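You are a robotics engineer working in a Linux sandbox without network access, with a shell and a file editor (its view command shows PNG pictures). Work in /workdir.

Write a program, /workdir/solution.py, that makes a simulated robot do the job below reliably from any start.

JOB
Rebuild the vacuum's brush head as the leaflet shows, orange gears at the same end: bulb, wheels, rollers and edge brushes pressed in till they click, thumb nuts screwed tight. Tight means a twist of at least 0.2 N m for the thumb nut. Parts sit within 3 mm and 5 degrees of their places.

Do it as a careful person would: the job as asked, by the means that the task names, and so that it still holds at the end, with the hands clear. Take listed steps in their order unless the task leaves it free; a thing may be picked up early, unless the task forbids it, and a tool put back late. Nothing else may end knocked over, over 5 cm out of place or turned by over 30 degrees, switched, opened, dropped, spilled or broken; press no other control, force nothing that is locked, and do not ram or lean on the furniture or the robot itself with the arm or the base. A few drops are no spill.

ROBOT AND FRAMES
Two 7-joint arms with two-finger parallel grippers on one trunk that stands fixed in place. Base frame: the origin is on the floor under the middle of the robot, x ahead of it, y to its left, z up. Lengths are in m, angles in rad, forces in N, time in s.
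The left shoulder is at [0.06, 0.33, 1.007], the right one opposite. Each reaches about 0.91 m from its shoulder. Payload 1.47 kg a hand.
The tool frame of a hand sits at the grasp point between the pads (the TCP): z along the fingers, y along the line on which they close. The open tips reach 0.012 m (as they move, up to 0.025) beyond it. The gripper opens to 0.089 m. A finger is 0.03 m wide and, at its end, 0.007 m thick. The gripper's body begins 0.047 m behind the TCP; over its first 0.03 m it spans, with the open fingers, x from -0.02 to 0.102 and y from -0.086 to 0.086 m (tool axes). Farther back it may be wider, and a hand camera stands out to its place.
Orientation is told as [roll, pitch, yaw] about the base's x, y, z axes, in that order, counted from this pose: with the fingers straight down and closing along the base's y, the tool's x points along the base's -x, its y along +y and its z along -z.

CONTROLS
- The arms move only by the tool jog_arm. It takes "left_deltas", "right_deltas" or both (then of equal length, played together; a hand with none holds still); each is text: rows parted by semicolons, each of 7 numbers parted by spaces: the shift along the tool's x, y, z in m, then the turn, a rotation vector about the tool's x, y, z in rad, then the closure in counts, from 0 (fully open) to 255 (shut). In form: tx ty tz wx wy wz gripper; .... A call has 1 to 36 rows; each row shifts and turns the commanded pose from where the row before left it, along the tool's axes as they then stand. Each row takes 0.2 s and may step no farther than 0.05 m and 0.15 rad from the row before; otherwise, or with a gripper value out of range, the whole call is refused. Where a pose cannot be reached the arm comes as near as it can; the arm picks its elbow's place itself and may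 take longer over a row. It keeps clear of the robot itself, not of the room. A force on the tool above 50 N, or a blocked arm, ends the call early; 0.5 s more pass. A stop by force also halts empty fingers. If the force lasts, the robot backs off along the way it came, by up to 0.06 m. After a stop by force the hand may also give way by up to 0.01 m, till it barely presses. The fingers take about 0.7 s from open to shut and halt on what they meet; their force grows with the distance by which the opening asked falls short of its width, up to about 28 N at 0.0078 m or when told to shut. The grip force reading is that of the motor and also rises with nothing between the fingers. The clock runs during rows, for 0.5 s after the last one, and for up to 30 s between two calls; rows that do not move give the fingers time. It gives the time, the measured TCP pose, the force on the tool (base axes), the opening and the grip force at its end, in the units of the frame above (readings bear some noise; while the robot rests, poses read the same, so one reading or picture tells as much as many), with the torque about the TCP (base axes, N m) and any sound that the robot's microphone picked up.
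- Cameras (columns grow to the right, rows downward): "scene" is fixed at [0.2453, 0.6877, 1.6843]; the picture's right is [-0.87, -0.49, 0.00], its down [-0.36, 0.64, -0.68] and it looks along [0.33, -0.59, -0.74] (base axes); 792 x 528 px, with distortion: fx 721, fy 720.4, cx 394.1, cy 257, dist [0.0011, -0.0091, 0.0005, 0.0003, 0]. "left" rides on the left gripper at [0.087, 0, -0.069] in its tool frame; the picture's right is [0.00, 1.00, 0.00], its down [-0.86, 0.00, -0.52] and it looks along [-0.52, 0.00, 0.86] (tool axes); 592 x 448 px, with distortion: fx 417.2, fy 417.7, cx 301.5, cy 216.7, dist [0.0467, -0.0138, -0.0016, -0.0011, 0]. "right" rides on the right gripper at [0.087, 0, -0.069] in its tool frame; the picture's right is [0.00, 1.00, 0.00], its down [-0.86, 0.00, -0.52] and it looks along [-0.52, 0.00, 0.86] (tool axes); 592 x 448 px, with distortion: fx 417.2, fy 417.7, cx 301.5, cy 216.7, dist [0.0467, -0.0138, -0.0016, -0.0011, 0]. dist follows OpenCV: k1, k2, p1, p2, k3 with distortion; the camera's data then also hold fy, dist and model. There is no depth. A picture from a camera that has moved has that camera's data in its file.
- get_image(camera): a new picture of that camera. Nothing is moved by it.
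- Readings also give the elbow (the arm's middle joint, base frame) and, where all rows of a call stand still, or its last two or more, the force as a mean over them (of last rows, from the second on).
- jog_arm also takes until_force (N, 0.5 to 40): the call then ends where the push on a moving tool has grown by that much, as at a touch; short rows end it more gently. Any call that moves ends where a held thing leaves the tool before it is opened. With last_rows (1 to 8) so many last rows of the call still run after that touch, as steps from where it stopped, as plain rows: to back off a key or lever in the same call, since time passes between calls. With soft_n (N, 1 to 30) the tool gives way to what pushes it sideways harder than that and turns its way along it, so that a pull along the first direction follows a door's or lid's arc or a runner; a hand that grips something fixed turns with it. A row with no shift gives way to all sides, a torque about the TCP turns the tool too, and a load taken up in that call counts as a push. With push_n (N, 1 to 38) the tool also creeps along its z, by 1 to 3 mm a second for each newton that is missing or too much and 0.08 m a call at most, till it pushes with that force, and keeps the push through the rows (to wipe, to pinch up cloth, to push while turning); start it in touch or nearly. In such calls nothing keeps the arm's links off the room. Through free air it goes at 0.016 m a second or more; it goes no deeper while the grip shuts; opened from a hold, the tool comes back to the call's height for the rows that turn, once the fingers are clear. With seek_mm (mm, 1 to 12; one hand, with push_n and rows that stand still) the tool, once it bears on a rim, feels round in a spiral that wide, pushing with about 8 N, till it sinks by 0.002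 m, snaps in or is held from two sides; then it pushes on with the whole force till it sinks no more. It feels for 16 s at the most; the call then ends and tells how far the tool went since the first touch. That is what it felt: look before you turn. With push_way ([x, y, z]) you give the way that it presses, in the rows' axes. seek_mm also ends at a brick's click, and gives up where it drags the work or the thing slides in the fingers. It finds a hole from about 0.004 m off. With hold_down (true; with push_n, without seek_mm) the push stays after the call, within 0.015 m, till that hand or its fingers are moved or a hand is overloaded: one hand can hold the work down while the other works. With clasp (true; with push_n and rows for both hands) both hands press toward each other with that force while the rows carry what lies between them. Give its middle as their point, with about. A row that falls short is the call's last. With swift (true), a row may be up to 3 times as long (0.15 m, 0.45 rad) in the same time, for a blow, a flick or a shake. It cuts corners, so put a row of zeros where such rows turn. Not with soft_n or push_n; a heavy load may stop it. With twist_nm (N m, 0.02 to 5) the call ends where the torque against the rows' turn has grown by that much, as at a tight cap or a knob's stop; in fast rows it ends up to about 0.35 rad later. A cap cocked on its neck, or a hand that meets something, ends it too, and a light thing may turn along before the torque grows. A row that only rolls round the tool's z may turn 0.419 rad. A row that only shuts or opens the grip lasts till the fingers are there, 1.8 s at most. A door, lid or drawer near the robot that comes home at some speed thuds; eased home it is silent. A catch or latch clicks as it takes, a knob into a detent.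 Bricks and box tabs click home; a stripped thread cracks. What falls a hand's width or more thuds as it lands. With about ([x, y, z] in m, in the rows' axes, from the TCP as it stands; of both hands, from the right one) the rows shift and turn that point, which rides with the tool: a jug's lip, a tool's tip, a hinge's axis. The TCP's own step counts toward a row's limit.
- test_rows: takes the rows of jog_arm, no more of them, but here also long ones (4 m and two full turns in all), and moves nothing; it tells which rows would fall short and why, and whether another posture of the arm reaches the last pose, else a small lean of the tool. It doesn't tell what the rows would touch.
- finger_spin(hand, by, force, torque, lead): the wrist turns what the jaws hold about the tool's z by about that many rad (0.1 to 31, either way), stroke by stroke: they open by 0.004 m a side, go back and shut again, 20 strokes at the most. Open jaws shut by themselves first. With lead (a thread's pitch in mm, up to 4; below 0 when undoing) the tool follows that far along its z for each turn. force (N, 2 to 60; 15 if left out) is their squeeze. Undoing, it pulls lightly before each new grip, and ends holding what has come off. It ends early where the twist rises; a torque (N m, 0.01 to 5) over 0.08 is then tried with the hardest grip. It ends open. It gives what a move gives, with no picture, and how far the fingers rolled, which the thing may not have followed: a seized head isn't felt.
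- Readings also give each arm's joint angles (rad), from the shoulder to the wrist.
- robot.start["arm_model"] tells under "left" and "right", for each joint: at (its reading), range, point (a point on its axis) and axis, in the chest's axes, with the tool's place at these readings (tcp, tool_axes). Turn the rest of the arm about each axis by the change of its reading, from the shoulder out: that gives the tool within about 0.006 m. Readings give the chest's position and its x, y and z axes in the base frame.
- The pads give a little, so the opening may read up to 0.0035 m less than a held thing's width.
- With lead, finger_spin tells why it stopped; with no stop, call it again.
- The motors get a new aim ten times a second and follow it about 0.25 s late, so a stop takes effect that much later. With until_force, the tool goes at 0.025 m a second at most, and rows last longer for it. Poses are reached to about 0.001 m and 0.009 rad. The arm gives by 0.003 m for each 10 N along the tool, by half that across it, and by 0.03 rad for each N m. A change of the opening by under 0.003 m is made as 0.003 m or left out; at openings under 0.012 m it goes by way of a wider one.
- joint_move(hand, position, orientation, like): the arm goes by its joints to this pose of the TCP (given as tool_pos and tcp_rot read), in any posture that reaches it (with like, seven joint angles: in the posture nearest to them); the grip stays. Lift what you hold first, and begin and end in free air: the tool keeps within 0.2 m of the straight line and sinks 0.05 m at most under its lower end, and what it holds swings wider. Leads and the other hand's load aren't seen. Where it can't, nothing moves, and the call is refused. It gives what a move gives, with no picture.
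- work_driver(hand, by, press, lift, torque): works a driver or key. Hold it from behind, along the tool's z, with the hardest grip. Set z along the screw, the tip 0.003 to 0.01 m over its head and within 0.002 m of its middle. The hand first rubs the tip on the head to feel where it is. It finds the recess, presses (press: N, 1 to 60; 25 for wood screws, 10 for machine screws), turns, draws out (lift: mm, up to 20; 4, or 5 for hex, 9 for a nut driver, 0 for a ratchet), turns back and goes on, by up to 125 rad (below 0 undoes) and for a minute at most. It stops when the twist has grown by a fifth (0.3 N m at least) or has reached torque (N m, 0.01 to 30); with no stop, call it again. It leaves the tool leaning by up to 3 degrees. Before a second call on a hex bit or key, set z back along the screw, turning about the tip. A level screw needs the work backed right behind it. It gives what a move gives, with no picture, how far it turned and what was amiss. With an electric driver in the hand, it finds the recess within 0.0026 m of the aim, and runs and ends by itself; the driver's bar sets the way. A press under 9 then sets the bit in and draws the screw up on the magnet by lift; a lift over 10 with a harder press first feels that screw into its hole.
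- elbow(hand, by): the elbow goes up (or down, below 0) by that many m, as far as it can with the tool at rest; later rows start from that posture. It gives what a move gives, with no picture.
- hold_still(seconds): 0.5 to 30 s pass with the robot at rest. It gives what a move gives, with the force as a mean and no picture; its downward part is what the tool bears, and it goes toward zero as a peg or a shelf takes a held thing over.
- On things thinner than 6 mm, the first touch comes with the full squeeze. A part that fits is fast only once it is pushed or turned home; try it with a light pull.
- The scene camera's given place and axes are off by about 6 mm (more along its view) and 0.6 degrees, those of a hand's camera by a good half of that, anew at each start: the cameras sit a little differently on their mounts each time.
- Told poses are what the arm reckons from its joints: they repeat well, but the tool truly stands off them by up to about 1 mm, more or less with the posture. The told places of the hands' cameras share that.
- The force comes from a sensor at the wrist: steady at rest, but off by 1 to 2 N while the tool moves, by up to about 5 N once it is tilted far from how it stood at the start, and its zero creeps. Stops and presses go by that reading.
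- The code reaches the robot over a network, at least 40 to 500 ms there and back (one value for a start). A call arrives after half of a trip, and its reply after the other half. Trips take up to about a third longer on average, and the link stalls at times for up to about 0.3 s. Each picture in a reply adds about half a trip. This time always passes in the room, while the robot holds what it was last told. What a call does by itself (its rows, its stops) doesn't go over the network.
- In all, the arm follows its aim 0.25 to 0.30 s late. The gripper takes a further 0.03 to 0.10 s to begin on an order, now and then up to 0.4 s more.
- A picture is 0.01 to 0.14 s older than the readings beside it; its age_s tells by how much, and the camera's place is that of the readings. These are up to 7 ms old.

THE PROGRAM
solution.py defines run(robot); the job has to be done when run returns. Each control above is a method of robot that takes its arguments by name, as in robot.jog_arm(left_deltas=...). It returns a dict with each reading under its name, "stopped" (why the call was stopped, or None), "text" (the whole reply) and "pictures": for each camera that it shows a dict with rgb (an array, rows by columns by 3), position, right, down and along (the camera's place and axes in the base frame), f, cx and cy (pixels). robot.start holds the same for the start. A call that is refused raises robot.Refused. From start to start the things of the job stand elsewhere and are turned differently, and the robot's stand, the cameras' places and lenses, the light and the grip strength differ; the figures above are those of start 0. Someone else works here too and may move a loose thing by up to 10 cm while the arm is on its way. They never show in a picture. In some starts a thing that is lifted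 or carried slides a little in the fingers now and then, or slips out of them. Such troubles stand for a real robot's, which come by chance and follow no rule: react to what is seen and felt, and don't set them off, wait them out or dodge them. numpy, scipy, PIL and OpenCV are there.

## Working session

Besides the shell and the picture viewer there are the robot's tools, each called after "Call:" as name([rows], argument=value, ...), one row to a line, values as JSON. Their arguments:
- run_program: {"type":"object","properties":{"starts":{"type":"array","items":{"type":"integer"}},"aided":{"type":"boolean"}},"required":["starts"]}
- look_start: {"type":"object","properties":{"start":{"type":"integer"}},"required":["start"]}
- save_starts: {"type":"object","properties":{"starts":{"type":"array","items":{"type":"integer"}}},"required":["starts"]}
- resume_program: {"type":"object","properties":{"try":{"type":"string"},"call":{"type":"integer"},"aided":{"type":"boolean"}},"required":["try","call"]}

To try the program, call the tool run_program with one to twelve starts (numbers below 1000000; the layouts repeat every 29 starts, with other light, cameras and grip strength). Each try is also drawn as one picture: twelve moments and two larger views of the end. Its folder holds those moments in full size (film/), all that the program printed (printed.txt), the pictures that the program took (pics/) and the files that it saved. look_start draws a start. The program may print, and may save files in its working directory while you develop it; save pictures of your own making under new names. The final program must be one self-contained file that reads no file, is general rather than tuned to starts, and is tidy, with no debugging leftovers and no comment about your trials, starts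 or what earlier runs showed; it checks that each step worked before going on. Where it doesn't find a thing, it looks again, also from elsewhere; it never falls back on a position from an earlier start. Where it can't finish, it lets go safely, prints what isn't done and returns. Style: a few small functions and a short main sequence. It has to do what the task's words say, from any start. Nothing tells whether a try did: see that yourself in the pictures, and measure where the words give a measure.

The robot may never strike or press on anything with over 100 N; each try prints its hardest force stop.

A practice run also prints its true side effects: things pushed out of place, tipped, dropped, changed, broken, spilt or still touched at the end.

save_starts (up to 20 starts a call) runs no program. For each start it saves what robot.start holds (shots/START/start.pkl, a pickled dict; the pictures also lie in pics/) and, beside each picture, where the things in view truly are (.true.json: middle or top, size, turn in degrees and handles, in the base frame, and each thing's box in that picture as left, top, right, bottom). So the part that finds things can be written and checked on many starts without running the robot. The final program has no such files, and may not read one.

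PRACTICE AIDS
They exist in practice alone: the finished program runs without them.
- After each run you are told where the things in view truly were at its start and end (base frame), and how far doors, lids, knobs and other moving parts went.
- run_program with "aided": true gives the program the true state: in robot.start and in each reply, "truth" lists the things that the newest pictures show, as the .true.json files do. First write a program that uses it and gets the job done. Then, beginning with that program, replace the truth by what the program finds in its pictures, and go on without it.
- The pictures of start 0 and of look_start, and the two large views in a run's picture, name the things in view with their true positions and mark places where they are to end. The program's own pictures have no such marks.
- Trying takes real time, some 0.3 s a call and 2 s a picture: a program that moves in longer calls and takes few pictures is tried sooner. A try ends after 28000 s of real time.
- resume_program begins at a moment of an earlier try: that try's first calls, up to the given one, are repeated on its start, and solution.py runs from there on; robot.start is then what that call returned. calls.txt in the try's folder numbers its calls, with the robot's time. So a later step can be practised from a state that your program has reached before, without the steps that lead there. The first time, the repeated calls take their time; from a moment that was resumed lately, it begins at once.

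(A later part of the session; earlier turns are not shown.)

```bash
cd /workdir; cat src/e_bench.py src/f_drag.py
```

```text
# ---------------------------------------------------------------- finding things

def levelled(pose):
    """A pose set flat on the table."""
    return shift(*pose[:2, 3], TABLE) @ turn(z=yaw_of(pose))


def ground_of(frame):
    """The shell, tray or loose thing that a frame rides on."""
    while frame.base.base is not None:
        frame = frame.base
    return frame


def viewpoint(target, distance, yaw, lean=(0, 0)):
    """The hand pose from which the camera has the target in the free part of its picture."""
    pose = hand_pose([0, 0, 0], yaw, lean)
    return shift(*target - carry(pose @ MOUNT, unit(np.array([0, -0.1, 1])) * distance)) @ pose


class Bench:
    """The arms, and what is known of the things on the table."""

    def __init__(self, robot):
        self.arms = Arm(robot, "left"), Arm(robot, "right")
        self.table = Frame(local=shift(z=TABLE))
        self.shell = Thing("shell", SHELL, self.table)
        self.trays = Thing("drive tray", DRIVE_TRAY, self.table), Thing("sole tray", SOLE_TRAY, self.table)
        self.parts = parts_in_order(self.shell, *self.trays)
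        self.plate = next(part for part in self.parts if part.name == "sole plate")
        self.known, self.edge = [], None

    def fixtures(self, thing):
        """A thing with the parts that are held fast on it."""
        fast = [part for part in self.parts if not part.loose and thing in (part.base, part.base.base) and part is not thing]
        return [thing] + [each for part in fast for each in self.fixtures(part)]

    def others(self, thing):
        return [other for other in self.known if not other.rides_on(thing)]

    def free_arms(self):
        return [arm for arm in self.arms if not any(part.base is arm for part in self.parts)]

    def take_turn(self, arm):
        """Get the other arm out of the way of this one."""
        for other in self.arms:
            if other is not arm:
                other.park()

    def floor_at(self, part):
        """What a loose part would lie on where it is, and how far above that one's origin."""
        floors = [(tray, 0.0123 if part is self.plate else 0.004) for tray in self.trays] + [(self.shell, 0.0042), (self.plate, 0.003)]
        return [(self.table, 0), *[(base, height) for base, height in floors if base is not part and base in self.known
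                                   and (np.abs(inv(base.pose) @ part.pose)[:2, 3] < base.shape.skin.max(0)[:2]).all()]][-1]

    def bed(self, thing, eye):
        """Move a loose part along the line of sight from that pose, till it lies on what is under it."""
        for _ in range(3 * thing.loose):
            base, height = self.floor_at(thing)
            sight = (thing.pose - eye)[:3, 3]
            over = carry(inv(base.pose) @ thing.pose, thing.shape.skin)[:, 2].min() - height
            thing.put(shift(*sight * -over / sight[2]) @ thing.pose, base)

    def has_room(self, thing):
        """Whether a part, where it is thought to be, stays out of the other parts."""
        return thing not in self.parts or all(other.shape.distance(carry(inv(other.pose), [thing.pose[:3, 3]])) > 0.005
                                              for other in self.others(thing) if other in self.parts and not thing.rides_on(other))

    def match(self, view, thing, starts, span, sweep):
        """Put a thing where it best fits a picture, near one of these poses; tell the support."""
        shown, results = self.fixtures(thing), [(0, thing.pose, thing.base)]
        scene, cell = list({*self.known, *shown}), np.clip(min(span, thing.shape.radius) / 25, 0.0015, 0.006)
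        for start in starts:
            thing.put(start, thing.base)
            self.bed(thing, raised(start, 1))
            count = 3 if span < 0.03 else 5 if cell > 0.003 else 12
            for pose in [thing.pose] * (span < 0.03) + search(view, thing, shown, span, sweep, cell, count=count):
                thing.put(pose, thing.base)
                self.bed(thing, view.camera)
                if span > 0.03 and self.has_room(thing):
                    thing.put(search(view, thing, shown, 1.4 * cell, min(sweep, 0.06), 0.0015)[0], thing.base)
                if self.has_room(thing):
                    fit([view], shown, scene, {thing: (3, 3, 0.4, 0.5, 0.5, 2) if thing in self.parts else (3, 3, 1, 0.15, 0.15, 2)})
                    results.append((support(view, shown, scene), thing.pose, thing.base))
        score, pose, base = max(results, key=lambda result: result[0])
        thing.put(pose, base)
        return score

    def sees(self, view, thing, starts, span, sweep, least):
        """Whether a thing is matched with that much support; if not, its pose stays as it was."""
        before = thing.pose, thing.base
        if self.match(view, thing, starts, span, sweep) > least:
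            thing.put(min((thing.pose @ at(yaw=yaw) for yaw in thing.turns), key=lambda pose: apart(pose, before[0])[1]), thing.base)
            return True
        thing.put(*before)
        return False

    def spot(self, view, thing, point, span):
        """Search a picture round a point for a thing, lying or standing in any turn."""
        rests = [shift(*point[:2], TABLE) @ rest for rest in thing.rests]
        return self.sees(view, thing, rests, span, 0 if thing.name == "thumb nut" else np.pi, thing.sure)

    def overview(self, arm, y):
        self.take_turn(arm)
        arm.travel(hand_pose([0.62, y, TABLE + 0.43], np.pi, (0, -0.58)), opening=0.089)
        return arm.look()

    def find(self, thing, views=()):
        """Search the whole table for a thing: in the given overviews, then in new ones."""
        last = thing.pose[1, 3]
        stands = sorted([(arm, arm.sign * y) for arm in self.free_arms() for y in (0.05, 0.25, 0.45)], key=lambda stand: abs(stand[1] - last))
        for view in itertools.chain(views, (self.overview(*stand) for stand in stands)):
            if self.spot(view, thing, (0.68, view.camera[1, 3]), 0.25):
                self.known = [other for other in self.known if other not in self.fixtures(thing)] + self.fixtures(thing)
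                return
        raise Trouble(f"the {thing.name} is nowhere to be seen")

    def follow(self, view, thing):
        """Correct the pose of the shell or a tray from a picture that should show it; tell whether it did."""
        return (self.sees(view, thing, [levelled(thing.pose)], 0.012, 0.06, 0.8 * thing.sure)
                or self.spot(view, thing, thing.pose[:2, 3], 0.13))

    def confirm(self, view, part, strict):
        """Whether a picture shows a part about where it is thought to be; if so, its pose is corrected."""
        start, results = part.pose, []
        for pose in [start] + search(view, part, [part], 0.012, 0.03, 0.0015, count=3):
            part.put(pose, part.base)
            fit([view], [part], self.known, {part: (2, 2, 0.4, 0.5, 0.5, 2)})
            results.append((support(view, [part], self.known, strict) - 25 * apart(part.pose, start)[0], part.pose))
        score, pose = max(results, key=lambda result: result[0])
        part.put(pose if score > 0.27 else start, part.base)
        return score > 0.27

    def locate(self, view, part):
        """Correct a resting part's pose from a picture that should show it, or else search for it."""
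        ground = ground_of(part)
        if ground is not part:
            self.follow(view, ground)
        if self.spot(view, part, part.pose[:2, 3], 0.015) if part.loose else self.confirm(view, part, strict=False):
            return
        before = ground.pose
        if ground is not part:
            self.find(ground)
        if apart(ground.pose, before)[0] < 0.01:
            part.loose = True
            self.find(part, [view])

    def front_edge(self, view):
        """Where the table ends towards the robot: the first sharp, straight change of tone in front of the trays."""
        x, y, _ = view.camera[:3, 3]
        xs = np.arange(min(tray.pose[0, 3] for tray in self.trays) - 0.17, x - 0.25, -0.002)
        strips = [view.pixels([(x, y + aside, TABLE) for aside in np.linspace(-0.15, 0.15, 31)]) for x in xs]
        tones = sample(view.tones, np.array(strips))
        change = np.median(np.linalg.norm(tones[3:] - tones[:-3], axis=2), axis=1)
        return xs[(change > 0.6 * change.max()).argmax() + 2]

    def survey(self):
        """Find everything, and learn how the cameras sit."""
        for arm in self.arms:
            arm.settle(arm.home)
        left, right = [[self.overview(arm, arm.sign * y) for y in (0.33, 0.05)] for arm in self.arms]
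        self.find(self.shell, [left[1], right[1]])
        for arm in self.arms[::-1]:
            if not self.calibrate(arm):
                self.find(self.shell)
                self.calibrate(arm)
        self.find(self.trays[0], left + right)
        self.find(self.trays[1], right + left)
        for part in self.parts:
            if part.loose:
                self.find(part, right)
        self.edge = np.mean([self.front_edge(view) for view in (left[1], right[1])])

    def circle(self, arm, point, distance, swings=(0, -1.3, 1.3), leans=(0, 0, 0)):
        """Views of a point from several sides: the hand is turned by each swing, and leant outward at least that much."""
        self.take_turn(arm)
        bearing = arm.bearing(shift(*point))
        for swing, least in zip(swings, leans):
            poses = [viewpoint(point, distance, bearing + np.pi + swing, lean * np.array([np.sin(bearing), -np.cos(bearing)]))
                     for lean in np.arange(least, 1, 0.1)]
            for pose in itertools.islice(filter(arm.reaches, poses), 1):
                arm.travel(pose, opening=0.089)
                yield arm.look()

    def calibrate(self, arm):
        """Learn how the camera sits on the hand, from looks at the shell with the hand turned and leant."""
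        shell = self.shell
        views = list(self.circle(arm, carry(shell.pose, [0, 0, 0.02]), 0.25, (-1.7, -0.85, 0, 0.85, 1.7), (0, 0.4, 0, 0.4, 0)))

        def matched(view):
            return self.match(view, shell, [levelled(shell.pose)], 0.018, 0.06)

        def merit(mount):
            arm.mount.local = mount
            return matched(views[1]) + matched(views[3])

        arm.mount.local = max((MOUNT @ at(z=out) for out in range(-12, 13, 4)), key=merit)
        for _ in range(2):
            places = [shell.pose[:3, 3] for view in views if matched(view) is not None]
            errors = np.vstack([np.c_[np.eye(3), view.tool[:3, :3]] for view in views] + [np.eye(6)[2]])
            place, offset = np.linalg.lstsq(errors, np.r_[np.concatenate(places), TABLE], rcond=None)[0].reshape(2, 3)
            arm.mount.local = shift(*-offset) @ arm.mount.local
            shell.put(levelled(shift(*place) @ turn(z=yaw_of(shell.pose))), self.table)
            fit(views, [shell], self.known, {shell: (5, 5, 1, 0.1, 0.1, 3), arm.mount: (5, 5, 5, 1, 1, 1)}, (5, 4, 3, 2.5, 2, 2, 2))
        return min(support(view, [shell], self.known) for view in views) > 0.47

    def clearance(self, pose, opening, things):
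        """How near a hand in that pose comes to the table or to these things."""
        shape = hand_shape(round(opening / MM))
        return min(gap(shape, pose, things), carry(pose, shape.skin)[:, 2].min() - TABLE)


# ---------------------------------------------------------------- sliding the shell and the trays within reach

FACING = -np.pi / 2          # the yaw at which the shell and the trays are worked on


def hold_of(grip, flip=0, tilt=0):
    """The hand's pose in the frame of the part that it grips."""
    return at(*grip.spot, grip.yaw + flip) @ turn(y=np.radians(tilt)) @ shift(z=grip.tips * MM + tip_reach(grip.width * MM)) @ DOWN


def handles(bench, thing):
    """Grasps on a thing's walls, in its own frame."""
    x, y = np.array([0.1385, 0.0935] if thing is bench.shell else thing.shape.skin.max(0)[:2] - 0.0015)
    tips = 0.03 if thing is bench.shell else 0.0055
    spots = [(s * x, along * y, 90) for s in (-1, 1) for along in (-0.72, -0.3, 0.2, 0.6)]
    spots += [(along * x, s * y, 0) for s in (-1, 1) for along in (-0.7, -0.35, 0, 0.35, 0.7)]
    grasps = [shift(x, y, tips + tip_reach(0)) @ at(yaw=yaw + flip) @ DOWN for x, y, yaw in spots for flip in (0, 180)]
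    if bench.plate.base is thing is bench.shell:
        return [bench.plate.local @ hold_of(bench.plate.grips[0], flip) for flip in (0, 180)]
    return [grasp for grasp in grasps if thing.shape.distance(carry(grasp, [[0, 0, tip_reach(0) - 0.001]])) < 0]


def route(start, *goals):
    """Poses on the table in short steps from start through the goals."""
    poses = [start]
    for goal in goals:
        last = poses[-1]
        way, angle = (goal - last)[:3, 3], wrap(yaw_of(goal) - yaw_of(last))
        count = int(max(np.linalg.norm(way) / 0.03, abs(angle) / 0.25)) + 1
        poses += [nudge(last, np.r_[way, 0, 0, angle] * k / count) for k in range(1, count + 1)]
    return poses


def best_pull(bench, thing, poses):
    """The arm and handle that take a thing farthest along these poses, and how many of them."""
    pulls = []
    for handle in handles(bench, thing):
        room = bench.clearance(thing.pose @ handle, 0.018, [other for other in bench.known if other is not thing])
        if room > 0.001 and bench.clearance(raised(thing.pose @ handle, 0.003), 0.018, [thing]) > 0.003:
            for arm in bench.free_arms():
                count = len(list(itertools.takewhile(lambda pose: arm.reaches(pose @ handle), poses)))
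                if count > 1 and arm.reaches(raised(poses[0] @ handle, 0.11), raised(poses[count - 1] @ handle, 0.11)):
                    lever = abs(np.cross(poses[0][:3, :3] @ handle[:3, 3], unit((poses[count - 1] - poses[0])[:3, 3]))[2])
                    effort = lever + np.linalg.norm((poses[0] @ handle)[:3, 3] - arm.shoulder) + 0.02 * abs(arm.posture(poses[0] @ handle)[6])
                    pulls.append((count - effort, arm, handle, count))
    if not pulls:
        raise Trouble(f"no hand can get hold of the {thing.name}")
    return max(pulls, key=lambda pull: pull[0])[1:]


def slide(bench, thing, goal, via=None):
    """Slide the shell or a tray over the table to a pose, holding it by a wall, in as many pulls as it takes."""
    for _ in range(7):
        distance, angle = apart(thing.pose, goal)
        if distance < 0.012 and angle < 0.09:
            return
        start = levelled(thing.pose)
        poses = route(start, *([via(start)] if via else []), goal)
        arm, handle, count = best_pull(bench, thing, poses)
        bench.take_turn(arm)
        arm.travel(raised(start @ handle, 0.11), opening=0.06)
        if not bench.follow(arm.look(), thing):
            bench.find(thing)
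        elif apart(thing.pose, start)[0] < 0.025:
            grasp = levelled(thing.pose) @ handle
            arm.move(raised(grasp, 0.06), raised(grasp, 0.035), opening=0.018)
            if arm.move(grasp, until_force=5):
                arm.move(opening=0)
                arm.move(*[pose @ handle for pose in poses[1:count]], pace=0.016)
                thing.put(arm.pose @ inv(handle), bench.table)
                arm.move(opening=0.018)
            arm.travel(raised(arm.aim, 0.11))
            arm.move(opening=0.06)
            if not bench.follow(arm.look(), thing):
                bench.find(thing)
    raise Trouble(f"the {thing.name} would not slide into place")


def facing(x, y):
    return shift(x, y, TABLE) @ turn(z=FACING)


def bring_trays(bench):
    """Slide the trays within reach, and apart to make room for the shell."""
    (drive, sole), plate = bench.trays, bench.plate
    slide(bench, drive, facing(0.63, max(drive.pose[1, 3], 0.365)))
    slide(bench, sole, facing(min(sole.pose[0, 3], 0.735 - plate.local[1, 3] * (plate.base is sole)), min(sole.pose[1, 3], -0.385)))


def bring_shell(bench, inset, y):
    """Slide the shell to the table's front."""
    goal = facing(bench.edge + inset, y)

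    def room_to_turn(start):
        if apart(start, goal)[1] < 0.5:
            return start
        return shift(min(start[0, 3], bench.edge + 0.14), np.clip(start[1, 3], -0.04, 0.04), TABLE) @ turn(z=yaw_of(start))

    slide(bench, bench.shell, goal, room_to_turn)
```

```bash
cd /workdir; cat src/g_parts.py; cat /tmp/h1.py
```

```text
# ---------------------------------------------------------------- planning a part's move

LOOK = 0.075                 # how far over a grasp or a seat the hand stops to look

# grasp is the hand's pose in the part's frame, placed the part's in the site's; the openings are to take it and to let it go.
Plan = namedtuple("Plan", "arm grip grasp source site placed openings")


def best_stance(bench, arm, part, site, hold, width):
    """Of the turns that leave a part the same, the best for a hand that holds it at a site: cost, turn and opening."""
    stances, outward = [], (site.pose - ground_of(site).pose)[:3, 3] * [1, 1, 0]
    for yaw in part.turns:
        hand = site.pose @ at(yaw=yaw) @ hold
        angles = arm.posture(hand) if hand[2, 2] < -0.4 else None
        if angles is not None and arm.reaches(raised(hand, max(LOOK, HOVER - hand[2, 3]))):
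            for margin in 0.008, 0.004, 0.0025:
                room = bench.clearance(hand, width + 2 * margin, bench.others(part))
                if room > 0.001:
                    cramp = 200 * (0.004 - min(room, margin, 0.004)) - 10 * margin
                    strain = 0.05 * abs(angles[6]) + max(0.9 - angles[3], 0) + 3 * max(0.6 - angles[5], 0)
                    stances.append((cramp + strain + 1.5 * outward @ hand[:3, 0], at(yaw=yaw), width + 2 * margin))
                    if room >= 0.004:
                        break
    return min(stances, key=lambda stance: stance[0], default=None)


def plan_move(bench, part, sites, tilts):
    """The arm and the grasp that take a part from where it is to one of the sites, if there is any."""
    plans, source = [], Frame(part.base, part.local)
    for rank, tilt in enumerate(tilts):
        for arm, grip, flip in itertools.product(bench.arms, part.grips, [0] if 180 in part.turns else [0, 180]):
            hold = hold_of(grip, flip, tilt)
            take = best_stance(bench, arm, part, part, hold, grip.width * MM)
            for site in sites if take else []:
                give = best_stance(bench, arm, part, site, hold, grip.width * MM)
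                if give:
                    cost = take[0] + give[0] + 0.4 * rank + 0.3 * part.grips.index(grip)
                    plans.append((cost, Plan(arm, grip, take[1] @ hold, source, site, give[1] @ inv(take[1]), (take[2], give[2]))))
        if any(cost < 0.4 * rank + 1 for cost, _ in plans):
            break
    return min(plans, key=lambda plan: plan[0], default=(0, None))[1]


def spare_sites(bench, part, attitude, yaws):
    """Free places on the sole tray where a part may be set down in that attitude."""
    height = 0.004 - carry(attitude, part.shape.skin)[:, 2].min()
    spots = [Frame(bench.trays[1], at(x, -15, height / MM)) for x in (-35, 35)]
    parts = [other for other in bench.others(part) if other in bench.parts]
    return [Frame(spot.base, spot.local @ at(yaw=yaw) @ attitude)
            for spot in spots if gap(part.shape, spot.pose, parts) > 0.015 for yaw in yaws]


def next_move(bench, part):
    """Take a part to its seat; if it lies on its side, stand it up first, or else lay it where that can be done."""
    if part.pose[2, 2] > 0.7:
        plan = plan_move(bench, part, [part.seat], (0, 10, -10, 20, -20, 30, 40))
    else:
        plan = (plan_move(bench, part, spare_sites(bench, part, turn(y=-0.26), range(0, 360, 45)), (70, -35))
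                or plan_move(bench, part, spare_sites(bench, part, turn(y=-np.pi / 2), (0, 180)), (90, -90, -70)))
    if not plan:
        raise Trouble(f"no hand can take the {part.name} to its place")
    return plan


# ---------------------------------------------------------------- picking and placing

def approach(bench, part):
    """Plan a part's move and bring the hand over it, till a picture from there shows it where it was expected."""
    for _ in range(5):
        plan, expected = next_move(bench, part), part.pose
        over = raised(expected @ plan.grasp, LOOK)
        bench.take_turn(plan.arm)
        plan.arm.travel(over, opening=0.06)
        bench.locate(plan.arm.look(), part)
        if (apart(part.pose, expected) < [0.006, 0.15]).all() and apart(plan.arm.pose, over)[0] < 0.01:
            return plan
    raise Trouble(f"the {part.name} is never where it was last seen")


def pick(part, plan):
    arm, grasp, ideal = plan.arm, part.pose @ plan.grasp, inv(plan.grasp)
    arm.move(raised(grasp, 0.035), opening=plan.openings[0])
    if not arm.move(grasp, until_force=5) and apart(arm.pose, grasp)[0] > 0.003:
        raise Trouble(f"the fingers met something on their way to the {part.name}")
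    arm.move(opening=0)
    if not arm.holds(plan.grip.width * MM):
        raise Trouble(f"the fingers did not get hold of the {part.name}")
    part.base, part.local = arm, shift(*(inv(arm.pose) @ part.pose - ideal)[:3, 3] * [1, 0, 1]) @ ideal
    arm.rise(0.025, pace=0.006)


def held_pose(part, plan, lift=0):
    """Where the hand has to be for the part in it to be that far over its site."""
    return raised(plan.site.pose @ plan.placed @ inv(part.local), lift)


def height_of(part, plan):
    return (part.pose - plan.site.pose)[2, 3]


def line_up(bench, part, plan):
    """Bring a held part just over its site, by sight."""
    arm, ground = plan.arm, ground_of(plan.site)
    for _ in range(4):
        over = held_pose(part, plan, LOOK)
        if not arm.reaches(over):
            raise Trouble(f"the place for the {part.name} is out of reach")
        bench.take_turn(arm)
        arm.travel(over)
        if not arm.holds(plan.grip.width * MM):
            raise Trouble(f"the {part.name} slipped out of the fingers")
        if not bench.follow(arm.look(), ground):
            bench.find(ground)
        elif apart(over, held_pose(part, plan, LOOK))[0] < 0.015:
            break
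    entry = next(lift for lift in np.arange(0, 1, 0.002) if gap(part.shape, raised(plan.site.pose, lift), bench.others(part)) > 0.003)
    arm.move(held_pose(part, plan, entry + 0.004))
    fit([arm.look()], bench.fixtures(ground), bench.known, {ground: (1, 1, 0.3, 0.1, 0.1, 0.4)})
    arm.move(held_pose(part, plan, entry))


def lower(part, plan):
    """Lower a held part straight down till it bears; tell how far over its site it stays."""
    plan.arm.move(raised(plan.arm.aim, -height_of(part, plan) - 0.005), pace=0.002, until_force=4)
    return height_of(part, plan)


def rub(part, plan, reach):
    """Rub a held part lightly round on what it bears on, so that it drops into an opening nearby."""
    start, swing = plan.arm.pose, 0.7 * reach / max(part.shape.radius, 0.05)
    plan.arm.push(4, *[nudge(start, size * np.array([reach * np.cos(0.8 * k), reach * np.sin(0.8 * k), 0, 0, 0, swing * np.sin(0.5 * k)]))
                       for k, size in enumerate(np.r_[np.linspace(0.4, 1, 23), 0])])
    plan.arm.ease()


def insert(bench, part, plan):
    """Get a held part down into its seat."""
    arm, clicks = plan.arm, plan.arm.clicks
    bottom = 0.0095 if part.name == "thumb nut" else 0
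    line_up(bench, part, plan)
    for reach, tolerance in (0, 0.003), (0.002, 0.003), (0.003, 0.003), (0.004, 0.0045 if part.clicks else 0.003):
        if reach:
            rub(part, plan, reach)
        if lower(part, plan) < bottom + tolerance or arm.clicks > clicks:
            return
    raise Trouble(f"the {part.name} would not go into its seat")


def let_go(part, plan):
    part.put(plan.site.pose @ plan.placed, plan.site.base)
    part.loose = plan.site is not part.seat
    plan.arm.move(opening=plan.openings[1])
    plan.arm.rise(0.026, pace=0.005)


def set_down(bench, part, plan):
    line_up(bench, part, plan)
    lower(part, plan)
    let_go(part, plan)


# ---------------------------------------------------------------- making parts fast

def press(part, plan):
    """Press on a part with the shut fingers, harder and harder, till it clicks."""
    arm, clicks = plan.arm, plan.arm.clicks
    over = raised(part.pose @ plan.grasp, 0.026)
    arm.move(over, opening=0)
    arm.move(raised(over, -0.03), pace=0.003, until_force=4)
    for newtons in 15, 24, 32, 38, 42, 45, 47, 48, 48:
        if newtons <= 38:
            arm.push(newtons, shift(*(over - arm.pose)[:2, 3], 0) @ arm.pose, soft_n=1)
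        else:
            arm.rise(min(np.linalg.norm(arm.read("wrist_force")) - newtons, 0) / 1800, pace=0.001)
        if arm.clicks > clicks:
            break
    arm.ease()
    arm.move(raised(over, 0.01), pace=0.01)


def screw(arm):
    """Run a nut down its stud; tell whether it came tight, and only after several turns."""
    rolled = 0
    for _ in range(5):
        arm.note(arm.robot.finger_spin(hand=arm.side, by=31, force=25, torque=0.3, lead=1.0))
        arm.aim, rolled = arm.pose, rolled + arm.reply.get("fingers rolled", 0)
        if arm.reply["stopped"]:
            break
    return "torque asked" in (arm.reply["stopped"] or "") and rolled > 20


def inspect(bench, part, plan, tolerance):
    """Make sure that a part is seen within that distance of its seat, from one side or another."""
    for view in bench.circle(plan.arm, plan.site.pose[:3, 3], 0.18 + part.shape.radius):
        if not bench.follow(view, bench.shell):
            bench.find(bench.shell)
        elif bench.confirm(view, part, strict=True) and apart(part.pose, plan.site.pose)[0] < tolerance:
            return part.put(plan.site.pose @ plan.placed, plan.site.base)
    raise Trouble(f"the {part.name} does not sit in its seat")


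def fasten(bench, part, plan):
    """Put a held part into its seat, press or screw it home, and check that it stays there."""
    arm, clicks = plan.arm, plan.arm.clicks
    insert(bench, part, plan)
    tight = part.name != "thumb nut" or screw(arm)
    let_go(part, plan)
    for _ in range(3 * part.clicks):
        if arm.clicks == clicks:
            inspect(bench, part, plan, 0.006)
            press(part, plan)
    inspect(bench, part, plan, 0.003)
    if not tight or part.clicks and arm.clicks == clicks:
        print(f"Not sure: the {part.name} sits in its seat, but gave no sign of being fast.")


# ---------------------------------------------------------------- the job

def arrange(bench, part):
    """Slide the trays and the shell to where one arm reaches both this part and its seat."""
    bring_trays(bench)
    if part in bench.parts[:bench.parts.index(bench.plate)]:
        bring_shell(bench, 0.095, 0.06)
    else:
        bring_shell(bench, 0.083, -0.07)


def regroup(bench, part, plan):
    """After a mishap, note whether the part is still held, and lift the hands clear."""
    if part.base in bench.arms and not part.base.holds(plan.grip.width * MM):
        part.put(part.pose, bench.table)
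        part.loose = True
    for arm in bench.arms:
        if arm.closure == 255 and part.base is not arm:
            arm.move(opening=min(arm.read("gripper_width") + 0.008, 0.089))
        if arm.pose[2, 3] < HOVER - 0.01:
            arm.rise(0.03, pace=0.006)
            arm.rise(max(HOVER - arm.pose[2, 3], 0))


def install(bench, part):
    """Take a part to its seat and make it fast; after a mishap, go on from where things then are."""
    plan = None
    for _ in range(8):
        try:
            arrange(bench, part)
            if part.base not in bench.arms:
                plan = approach(bench, part)
                pick(part, plan)
            if plan.site is part.seat:
                return fasten(bench, part, plan)
            set_down(bench, part, plan)
        except Trouble as trouble:
            print(f"Mishap: {trouble}.")
            regroup(bench, part, plan)
    if part.base in bench.arms:
        set_down(bench, part, plan._replace(site=plan.source, placed=np.eye(4), openings=plan.openings[::-1]))
    raise Trouble(f"the {part.name} could not be fitted")


def put_trays_back(bench, places):
    """Slide the shell to the middle between the trays' own places, and the trays onto those."""
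    inner_edges = [carry(place, tray.shape.skin)[:, 1] for tray, place in zip(bench.trays, places)]
    bring_shell(bench, 0.13, (inner_edges[0].min() + inner_edges[1].max()) / 2)
    for tray, place in zip(bench.trays, places):
        slide(bench, tray, place)


def run(robot):
    bench = Bench(robot)
    todo = [f"fit the {part.name}" for part in bench.parts] + ["put the trays back"]
    try:
        bench.survey()
        places = [levelled(tray.pose) for tray in bench.trays]
        for part in bench.parts:
            install(bench, part)
            todo.pop(0)
        put_trays_back(bench, places)
        print("The brush head is rebuilt.")
    except (Trouble, robot.Refused) as trouble:
        print(f"Stopped: {trouble}. Not done: {', '.join(todo)}.")
    for arm in bench.arms:
        arm.rise(max(HOVER + 0.05 - arm.pose[2, 3], 0))
exec(open('/workdir/dev/off.py').read())
D=pickle.load(open('/workdir/dev/drops.pkl','rb'))
ROLLS={'lens':(0,180),'squeegee':(0,180),'thumb nut':(0,180),'circuit board':(0,180)}
for n in 'idler gear','motor','brush roll','rear wheel','front roller': ROLLS[n]=range(0,360,10)
def attitudes(part,step):
    same=np.array([(at(yaw=y)@turn(x=np.radians(r)))[:3,:3] for y in part.turns for r in ROLLS.get(part.name,(0,))]);kept=[]
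    for roll,pitch in itertools.product(np.arange(0,2*np.pi,step),np.linspace(-np.pi/2,np.pi/2,2*int(np.pi/2/step+1)+1)):
        pose=turn(y=pitch)@turn(x=roll)
        if np.ptp(part.shape.skin@pose[2,:3])<0.09 and all((same@pose[2,:3]@o[2,:3]).max()<np.cos(0.7*step) for o in kept): kept.append(pose)
    return kept
def hunt(b,views,part,point,span=0.13):
    t0=time.time();r=part.shape.radius;cell=max(r/9,0.003);step=2*cell/r
    others=[o for o in b.others(part) if o in b.parts]
    def allowed(P):
        ok=P[:,2]>TABLE
        for o in others:
            Q=carry(inv(o.pose),P);near=((Q>o.shape.skin.min(0)-.005)&(Q<o.shape.skin.max(0)+.005)).all(1)
            if near.any(): ok[near]&=o.shape.distance(Q[near])>0.004
        return ok
    A=attitudes(part,step);poses=[p for a in A for p in swept(shift(*point)@a,np.pi,step)[1:]]
    part.put(shift(*point),b.table)
    C=search(views,part,[part],poses,(span,span,0.036),cell,14,allowed);t1=time.time();R=[]
    scene=b.others(part)+[part]
    for c in C:
        near=[nudge(c,np.r_[0,0,0,w]) for w in np.array(list(itertools.product((0,-1,1),repeat=3)))*step*0.4]
        part.put(search(views,part,[part],near,(1.3*cell,)*3,cell/2,1)[0],b.table)
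        for _ in range(2): fit(views,[part],scene,{part:(3,3,3,6,6,6)})
        S=[support(v,[part],scene) for v in views];R.append((np.mean(np.sort(S)[1:])*allowed(part.pose[None,:3,3])[0],part.pose,S))
    k=int(np.argmax([r[0] for r in R]));part.put(R[k][1],b.table)
    return R,k,(len(A),len(poses),round(t1-t0),round(time.time()-t1))
if __name__=='__main__':
  out={}
  for run in sys.argv[1:]:
    placed={}
    for i,d in enumerate(D):
        if not d['run'].endswith(run): continue
        b,v=snap_at(d['run'],d['pics'][-1]);C=_RUNS[d['run']][0];M={a.side:a.mount for a in b.arms}
        V=[view_at(C,n,M) for n in d['pics'][1:]];part=b.parts[d['k']]
        for k,p in placed.items(): b.parts[k].put(p,b.table);b.known.append(b.parts[k])
        point=carry(V[0].camera,unit(np.array([0,-.1,1]))*(0.19+part.shape.radius));point[2]=TABLE+0.04
        R,k,info=hunt(b,V,part,point,0.09)
        T=[t for v in V for t in v.truth if part.name.split()[-1] in t['name'] and 'tray' not in t['name']]
        e=min([np.linalg.norm(t['centre']-part.pose[:3,3]) for t in T],default=9)*1e3
        far=max([r[0] for r in R if apart(r[1],part.pose)[0]>0.012],default=0)
        print(i,part.name,'%.2f'%R[k][0],np.array(R[k][2]),'rank',k,'err %.0f'%e,'next far %.2f'%far,info,flush=True)
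        if R[k][0]>0.35: placed[d['k']]=part.pose
        u=V[0].pixels([part.pose[:3,3]])[0];sc=min(0.055/(part.shape.radius+0.012),2)*1.05
        im=cv2.getRectSubPix(overlay(V[0],[part],b.others(part)+[part],sc),(240,220),tuple(map(float,u*sc)));cv2.putText(im,'%d %.2f'%(i,R[k][0]),(2,14),0,0.5,(0,255,255),1)
        out[i]=(R[k][0],part.pose,im)
    pickle.dump(out,open('/tmp/h1_%s.pkl'%sys.argv[1],'wb'))
```

```bash
cd /workdir; cat dev/tr.py dev/logwrap.py dev/off.py dev/e1.py dev/ex12.py dev/ex11.py dev/ed.py dev/fake.py; cat /tmp/mk.py; diff /tmp/src_ctx6a/c_view.py src/c_view.py | head -80
```

```text
# ---- development only: tracing and checkpoints
def _wrap(cls, name, fmt):
    f = getattr(cls, name) if cls else globals()[name]
    def g(*a, **k):
        r = f(*a, **k); trace('    ' + name, fmt(r, *a, **k)); return r
    setattr(cls, name, g) if cls else globals().__setitem__(name, g)
def _show(P):
    s = steps(P); return np.round(np.r_[s[:3] * 1e3, np.degrees(s[3:])], 1).tolist()
def _true(p):
    T = [t for t in _TRUTH[0] or [] if p.name.split()[-1] in t['name'] and 'tray' not in t['name']]
    if not T: return ''
    t = min(T, key=lambda t: np.linalg.norm(t['centre'] - p.pose[:3, 3]))
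    return 'true %s yaw %s tilt %s' % (np.round((t['centre'] - p.pose[:3, 3]) * 1e3, 1).tolist(), t['yaw'], t['tilt'])
_TRUTH = [None]
_wrap(Bench, 'match', lambda r, s, v, t, st, sp, sw: '%s span %.3f -> %.2f %s' % (t.name, sp, r, _show(inv(t.seat.pose) @ t.pose) + ['SEAT'] if hasattr(t, 'seat') and t.base is t.seat.base and not t.loose else _show(t.local)) if sp != 0.018 else '.')
_wrap(Bench, 'calibrate', lambda r, s, a: (r, _show(inv(MOUNT) @ a.mount.local), _show(s.shell.local)))
_wrap(None, 'inspect', lambda r, b, p, pl, tol: '%s %s' % (p.name, _true(p)))
_wrap(Bench, 'confirm', lambda r, s, v, p, strict: '%s %s %.2f seat %.1f' % (p.name, r, support(v, [p], s.known, strict), 1e3 * apart(p.pose, p.seat.pose)[0]))
_wrap(Bench, 'locate', lambda r, s, v, p: '%s local %s %s' % (p.name, _show(p.local), _true(p)))
_wrap(None, 'next_move', lambda r, b, p: '=== %s %s %s grasp %s open %s %s' % (p.name, r.arm.side, tuple(r.grip), _show(r.grasp @ DOWN), np.round(r.openings, 3), '' if r.site is p.seat else 'SPARE %s' % _show(r.site.local)))
def _frames(b): return [b.table, b.shell, *b.trays, *b.parts, *b.arms, *[a.mount for a in b.arms], *[p.seat for p in b.parts]]
def save(b, tag=''):
    F = _frames(b); ix = lambda f: None if f is None else [i for i, g in enumerate(F) if g is f][0]
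    r = b.arms[0].robot
    st = dict(frames=[(ix(f.base), f.local, getattr(f, 'loose', None)) for f in F], known=[ix(f) for f in b.known],
              arms=[(a.aim, a.closure) for a in b.arms], start={k: v for k, v in _START[0].items() if k != 'pictures'},
              extra={k: v for k, v in b.__dict__.items() if k in ('edge', 'origins')})
    _pk.dump(st, open('state%d.pkl' % r._n, 'wb')); trace('--- state', r._n, tag)
_START = [None]
def load(robot, path):
    st = _pk.load(open(path, 'rb')); now = robot.start; robot.start = _START[0] = st['start']; b = Bench(robot); F = _frames(b)
    for f, (base, local, loose) in zip(F[:-len(b.parts)], st['frames']):
        f.base, f.local = None if base is None else F[base], local
        if loose is not None: f.loose = loose
    b.known = [F[i] for i in st['known']]; b.__dict__.update(st['extra']); robot._n = int(path.split('state')[-1][:-4])
    for a, (aim, cl) in zip(b.arms, st['arms']):
        a.aim, a.closure = aim, cl
        if a.side + '_tool_pos' in now: a.note(now)
        else: a.local = aim
    return b
_look = Arm.look
def _look2(s):
    v = _look(s)
    for p in _BENCH[0].parts:
        if p.base is s: trace('    held %s %s' % (p.name, _true(p)))
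    return v
Arm.look = _look2
_wrap(None, 'lower', lambda r, p, pl: '%s HIGH %.1f' % (p.name, r * 1e3))
_wrap(None, 'rub', lambda r, p, pl, reach: '%s %.3f RUBBED %.1f' % (p.name, reach, height_of(p, pl) * 1e3))
_install = install
def install(b, part):
    save(b, part.name)
    try: _install(b, part)
    except Exception as e:
        import traceback; print('DEV FAIL', part.name, repr(e)); trace(traceback.format_exc())
        if not isinstance(e, Trouble) or part is b.plate: raise
_ptb = put_trays_back
def put_trays_back(b, places):
    b.origins = places; save(b, 'trays'); _ptb(b, places)
_wrap(None, 'slide', lambda r, b, t, *a: '%s %s' % (t.name, _show(t.local)))
_BENCH = [None]
_binit = Bench.__init__
def _binit2(s, r): _binit(s, r); _BENCH[0] = s
Bench.__init__ = _binit2
_sf = []
def snap(n):
    b = _BENCH[0]; F = _frames(b); ix = lambda f: None if f is None else [i for i, g in enumerate(F) if g is f][0]
    if not _sf: _sf.append(open('snaps.pkl', 'wb'))
    _pk.dump((n, dict(frames=[(ix(f.base), f.local, getattr(f, 'loose', None)) for f in F], known=[ix(f) for f in b.known], extra=dict(edge=b.edge))), _sf[0]); _sf[0].flush()


# ---- development only: log every call
import pickle as _pk, time as _tm, builtins as _bi
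_tf = []
def trace(*a):
    if not _tf: _tf.append(open('trace.txt', 'w'))
    _bi.print(*a, file=_tf[0], flush=True)
def print(*a):
    trace(*a); _bi.print(*a)
class _Log:
    def __init__(s, r):
        s._r = r; s.start = r.start; s.Refused = r.Refused; s._n = 0; s._f = open('log.pkl', 'wb'); s._t = _tm.time()
        _pk.dump(('start', {}, s._pack(r.start)), s._f)
    def _pack(s, r):
        r = dict(r); P = {}
        for k, p in (r.get('pictures') or {}).items():
            P[k] = {**p, 'rgb': cv2.imencode('.png', p['rgb'])[1]}
        r['pictures'] = P
        return r
    def __getattr__(s, name):
        def call(**k):
            if s.__dict__.get('_last') == 'get_image': snap(s._n)
            s._last = name; r = getattr(s._r, name)(**k); s._n += 1
            _pk.dump((name, k, s._pack(r)), s._f); s._f.flush()
            h = k.get('hand') or k.get('camera') or ('left' if 'left_deltas' in k else 'right')
            if name == 'get_image': _TRUTH[0] = r.get('truth'); trace('  #%d pic %s  real %.0f' % (s._n, h, _tm.time() - s._t)); return r
            ex = [(a, b) for a, b in r.items() if not a.startswith(('left_', 'right_', 'chest', 'text', 'truth', 'stopped', 'pictures', 'arm_model')) and a != 't' and 'allow' not in a]
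            g = lambda n: r.get(h + '_' + n)
            if g('tool_pos') is None: trace('  #%d %s' % (s._n, name), r.get('text')); return r
            trace('  #%d t%.0f %s %s' % (s._n, r['t'], name[:5], h[0].upper()), {a: b for a, b in k.items() if 'deltas' not in a and a not in ('hand', 'position', 'orientation', 'like', 'push_way')} or '',
                  np.round(np.array(g('tool_pos')) * 1e3 - [0, 0, 750], 1).tolist(), np.round(np.degrees(g('tcp_rot')), 1).tolist(), 'F', g('wrist_force'), 'T', g('ft_torque'), 'w%.1f' % (g('gripper_width') * 1e3), 'f%.0f' % g('finger_force'),
                  'q3 %.2f' % g('joint angles')[2] if abs(g('joint angles')[2]) > 0.4 else '', (r['stopped'] or '').replace('the force on the tool changed by as much as was asked','FORCE').replace('stopped in ','')[:70], ex or '')
            return r
        return call
_run = run
def run(robot):
    _START[0] = robot.start; _run(_Log(robot))
# offline helpers: exec this
import sys,glob,time,json
sys.path.insert(0,'/workdir/dev')
from lg import *
for _f in sorted(glob.glob('/workdir/src/*.py')): exec(compile(open(_f).read(),_f,'exec'))
np.set_printoptions(precision=2,suppress=True,linewidth=200)
def tool_of(r,h): return shift(*r[h+'_tool_pos'])@turn(*Rotation.from_euler('xyz',r[h+'_tcp_rot']).as_rotvec())@DOWN
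def view_at(C,n,mounts=None):
    h=C[n][1]['camera'];r=[c[2] for c in C[:n] if h+'_tool_pos' in c[2]][-1];p=unpack(C[n][2])['pictures'][h]
    v=View(p,mounts[h] if mounts else Frame(local=MOUNT),tool_of(r,h),r[h+'_gripper_width']);v.rgb=p['rgb'];v.truth=C[n][2].get('truth');return v
def overlay(v,shown,scene=None,sc=1.5,label=''):
    im=nice(v.rgb,sc,label)
    for _,t,pts,n in traces([v],shown,scene or shown):
        for u in (v.pixels(carry(t.pose,pts))+0.5)*sc-0.5: cv2.circle(im,(int(u[0]*16),int(u[1]*16)),8,(255,0,255),-1,cv2.LINE_AA,4)
    return im
def show(P): s=steps(P);return np.r_[s[:3]*1e3,np.degrees(s[3:])]
import pickle
def bench_at(run,n):
    st=pickle.load(open(f'/workdir/runs/{run}/state{n}.pkl','rb'))
    class R: start=st['start']
    b=Bench(R());F=[b.table, b.shell, *b.trays, *b.parts, *b.arms, *[a.mount for a in b.arms]]
    seats=[p.seat for p in b.parts]
    for f,(base,local,loose) in zip(F,st['frames']):
        f.base,f.local=None if base is None else F[base],local
        if loose is not None: f.loose=loose
    b.known=[F[i] for i in st['known']];b.__dict__.update(st['extra']);return b
def states(run): return sorted(int(f.split('state')[-1][:-4]) for f in glob.glob(f'/workdir/runs/{run}/state*.pkl'))
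_RUNS={}
def snap_at(run,n,b=None):
    """bench as believed after picture n, and that view"""
    if run not in _RUNS: _RUNS[run]=calls(f'/workdir/runs/{run}/log.pkl'),dict(calls(f'/workdir/runs/{run}/snaps.pkl'))
    C,S=_RUNS[run];st=S[n];off=0
    if 'arm_model' in C[0][2] and C[0][2]['t']==0: start=C[0][2]
    else: start=pickle.load(open('/workdir/runs/017_start3/state33.pkl','rb'))['start'];off=min(S)-[c[0] for c in C].index('get_image')
    class R: pass
    R.start=start
    b=b or Bench(R());F=[b.table, b.shell, *b.trays, *b.parts, *b.arms, *[a.mount for a in b.arms]]
    for f,(base,local,loose) in zip(F,st['frames']):
        f.base,f.local=None if base is None else F[base],local
        if loose is not None: f.loose=loose
    b.known=[F[i] for i in st['known']];b.__dict__.update(st['extra'])
    return b,view_at(C,n-off,{a.side:a.mount for a in b.arms})
def tru(r, name):
    return [(np.round(np.array(t['centre']) * 1e3 - [0, 0, 750], 1).tolist(), t['yaw'], t['tilt']) for t in r.get('truth') or [] if name in t['name']]
def resumed(robot, path):
    b = load(robot, path)
    for a in b.arms:
        a.note(robot._r.start); a.aim = a.pose
        w = a.read('gripper_width'); a.closure = 255 if a.read('finger_force') > 10 else round(255 * np.clip(1 - w / 0.089, 0, 1))
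    return b
# drop data: let go of each part somewhere on its way, and look at where it lands
_inst2 = install
_RIGHT = []
def install(b, part):
    k = b.parts.index(part)
    if not _RIGHT: _RIGHT.append(b.shell.pose[1, 3] < -0.03); _RIGHT.append(np.random.default_rng(int(abs(b.shell.pose[0, 3]) * 1e6)))
    right, rng = _RIGHT
    if right and k == 10: return _inst2(b, part)
    if (k > 10) != right and k != 10: return
    save(b, part.name)
    try:
        arrange(b, part)
        for _ in range(3):
            plan = approach(b, part); pick(part, plan)
            if plan.site is part.seat: break
            set_down(b, part, plan)
        arm = plan.arm; over = held_pose(part, plan, LOOK); up = [raised(p, max(HOVER - p[2, 3], 0)) for p in (arm.pose, over)]
        path = arm.between(*up, 0.01); f = min(rng.uniform(0.0, 1.15), 0.999)
        arm.move(up[0], path[int(f * len(path))])
        arm.move(opening=plan.grip.width * MM + 0.012)
        rel = part.pose; part.put(rel, b.table); part.loose = True; b.known.remove(part)
        trace('DROP', k, part.name, '%.2f' % f, _show(rel)); save(b, 'dropped')
        point = np.r_[rel[:2, 3], TABLE]
        for v in b.circle(arm, point, 0.34, (0,), (0.4,)): pass
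        T = [t for t in _TRUTH[0] if part.name.split()[-1] in t['name'] and 'tray' not in t['name']]
        if T:
            t = min(T, key=lambda t: np.linalg.norm(t['centre'] - point)); trace('LANDED', t)
            if np.linalg.norm(t['centre'] - point) < 0.14: point = np.array(t['centre'])
        for v in b.circle(arm, point, 0.19 + part.shape.radius):
            for g in b.shell, *b.trays:
                if np.linalg.norm(g.pose[:3, 3] - point) < 0.2: b.sees(v, g, [levelled(g.pose)], 0.012, 0.06, 0.3)
    except Trouble as e:
        print('DEV FAIL', part.name, e); regroup(b, part, None if part.base not in b.arms else plan)
def put_trays_back(b, places):
    for arm, y in (b.arms[0], 0.33), (b.arms[0], 0.05), (b.arms[1], -0.3): b.overview(arm, y)
_inst2 = install
def install(b, part):
    if part.name != 'thumb nut': _inst2(b, part)
def sub(p,*pairs):
    s=open(p).read()
    for a,b in pairs:
        assert s.count(a)==1,(p,a,s.count(a)); s=s.replace(a,b)
    open(p,'w').write(s)
def between(p,a,b,new):
    s=open(p).read();i=s.index(a);j=s.index(b,i+1) if b else len(s);open(p,'w').write(s[:i]+new+s[j:])
# replay a log offline against the current solution.py, as far as the calls agree:  fake.py run
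import sys,os;sys.path.insert(0,'/workdir/dev')
from lg import *
C=calls('/workdir/runs/'+sys.argv[1]+'/log.pkl');os.makedirs('/tmp/replay',exist_ok=True);os.chdir('/tmp/replay')
class End(BaseException): pass
class R:
    start=unpack(C[0][2]);n=0
    class Refused(Exception): pass
    def __getattr__(s,name):
        def call(**k):
            R.n+=1
            if R.n>=len(C) or C[R.n][0]!=name or (len(sys.argv)>2 and R.n>int(sys.argv[2])): print('diverged at',R.n,name,str(k)[:200]);raise End
            return unpack(C[R.n][2])
        return call
exec(compile(open('/workdir/solution.py').read(),'/workdir/solution.py','exec'))
try: run(R())
except End: pass
import sys
src=open('/workdir/dev/fake.py').read().replace("'/tmp/replay'","'/tmp/replay_'+sys.argv[1]")
exec(src)
84a85,91
>     def edge_field(self, things, grid, cell):
>         """For eight directions, how much the picture shows an edge of these things' colours at each point of a grid."""
>         gate = np.max([self.gate(thing) for thing in things], axis=0)[..., None]
>         grain = cv2.GaussianBlur(self.grain * gate, (0, 0), max(0.5 * cell / self.pixel_size(grid.mean((0, 1, 2))), 0.5))
>         grain = np.array([sample(grain, self.pixels(layer.reshape(-1, 3)).reshape(*layer.shape[:2], 2)) for layer in grid])
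>         return np.array([np.rint(grain @ np.float32([40 * np.cos(way), 40 * np.sin(way)])) for way in np.arange(8) * np.pi / 4], np.int16)
> 
155,183c162,198
< def search(view, frame, shown, span, sweep, cell, axis=Z, count=1):
<     """The likeliest poses of a frame that may have slid by span in the plane across axis, and turned by sweep."""
<     start, axes, origin = frame.local, np.roll(frame.ground[:3, :3], 2 - axis, 1), frame.pose[:3, 3]
<     radius, pixel = max(np.linalg.norm(thing.pose[:3, 3] - origin) + thing.shape.radius for thing in shown), view.pixel_size(origin)
<     slide, rim = int(span / cell + 0.99), int(radius / cell) + 1
<     plane = (np.mgrid[:2 * (slide + rim) + 1, :2 * (slide + rim) + 1].transpose(1, 2, 0) - slide - rim) * cell @ axes[:, :2].T + origin
<     grains = {thing: cv2.GaussianBlur(view.grain * view.gate(thing)[..., None], (0, 0), max(0.5 * cell / pixel, 0.5)) for thing in shown}
< 
<     @functools.cache
<     def layer(thing, level):
<         """The picture's grain as it would lie in the plane at that level."""
<         pixels = view.pixels((plane + level * cell * axes[:, 2]).reshape(-1, 3)).reshape(*plane.shape[:2], 2)
<         return sample(grains[thing], pixels).transpose(2, 0, 1).copy()
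< 
<     angles = np.linspace(-sweep, sweep, 2 * int(sweep * radius / cell / 1.5 + 0.99) + 1)
<     scores = np.zeros((len(angles), 2 * slide + 1, 2 * slide + 1), np.float32)
<     for score, angle in zip(scores, angles):
<         frame.local, total = nudge(start, np.eye(6)[3 + axis] * angle), 10
<         for _, thing, points, normals in traces([view], shown, shown, spacing=radius / 14 / pixel, framed=span < 0.03):
<             cells = np.rint((carry(thing.pose, points) - origin) @ axes / cell).astype(int) + [rim, rim, 0]
<             total += len(cells)
<             for (i, j, level), way in zip(cells, doubled(normals).astype(np.float32)):
<                 window = layer(thing, level)[:, i:i + 2 * slide + 1, j:j + 2 * slide + 1]
<                 score += window[0] * way[0] + window[1] * way[1]
<         score /= total
<     frame.local = start
<     peaks = np.argwhere(scores == ndimage.maximum_filter(scores, 3 if span < 0.03 else 7))
<     return [frame.ground @ nudge(start, np.r_[np.roll([(i - slide) * cell, (j - slide) * cell, 0], axis - 2), np.eye(3)[axis] * angles[a]])
<             for a, i, j in peaks[np.argsort(-scores[tuple(peaks.T)])[:count]]]
---
> def search(views, frame, shown, poses, reach, cell, count, allowed=None):
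>     """The likeliest poses of a frame: each of these is slid through a grid of cells, by up to reach along the base's axes."""
>     origin, start, outlines = poses[0][:3, 3], frame.local, []
>     radius = max(np.linalg.norm((thing.pose - frame.pose)[:3, 3]) + thing.shape.radius for thing in shown)
>     for pose in poses:
>         frame.put(pose, frame.base)
>         found = traces(views, shown, shown, spacing=radius / 11 / views[0].pixel_size(origin), framed=max(reach) < 0.03)
>         outlines.append(np.vstack([np.zeros((0, 5))] + [
>             np.c_[np.full(len(points), views.index(view)), np.rint(np.arctan2(*normals.T[::-1]) * 8 / np.pi) % 8,
>                   np.rint((carry(thing.pose, points) - origin) / cell)[:, ::-1]] for view, thing, points, normals in found]).astype(int))
>     frame.local, slide = start, np.ceil(np.array(reach[::-1]) / cell).astype(int)
>     low, high = (pick(np.vstack(outlines)[:, 2:], axis=0, initial=0) for pick in (np.min, np.max))
> 
>     def cells(first, last):
>         return origin + cell * (np.indices(last - first + 1).transpose(1, 2, 3, 0) + first)[..., ::-1]
> 
>     fields = [view.edge_field(shown, cells(low - slide, high + slide), cell) for view in views]
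>     places, (deep, wide, long), peaks = cells(-slide, slide), 2 * slide + 1, []
>     blank = np.zeros(places.shape[:3], np.int16) if allowed is None else np.int16(-5000) * ~allowed(places.reshape(-1, 3)).reshape(places.shape[:3])
>     for pose, outline in zip(poses, outlines):
>         score = blank.copy()
>         for view, way, k, j, i in (outline - [0, 0, *low]).tolist():
>             score += fields[view][way, k:k + deep, j:j + wide, i:i + long]
>         for _ in range(3):
>             peak = np.unravel_index(score.argmax(), score.shape)
>             peaks.append((score[peak] / (len(outline) + 10), shift(*places[peak] - origin) @ pose))
>             score[tuple(slice(max(index - 2, 0), index + 3) for index in peak)] = -5000
>     likeliest = []
>     for _, pose in sorted(peaks, key=lambda peak: -peak[0]):
>         if len(likeliest) < count and all(apart(pose, other) @ [1, 0.5 * radius] > 1.5 * cell for other in likeliest):
>             likeliest.append(pose)
>     return likeliest
> 
> 
> def swept(pose, sweep, step, axis=(0, 0, 1)):
>     """A pose turned by up to sweep either way, in steps."""
>     return [nudge(pose, np.r_[0, 0, 0, angle * np.array(axis)]) for angle in np.linspace(-sweep, sweep, 2 * int(sweep / step + 0.99) + 1)]
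```

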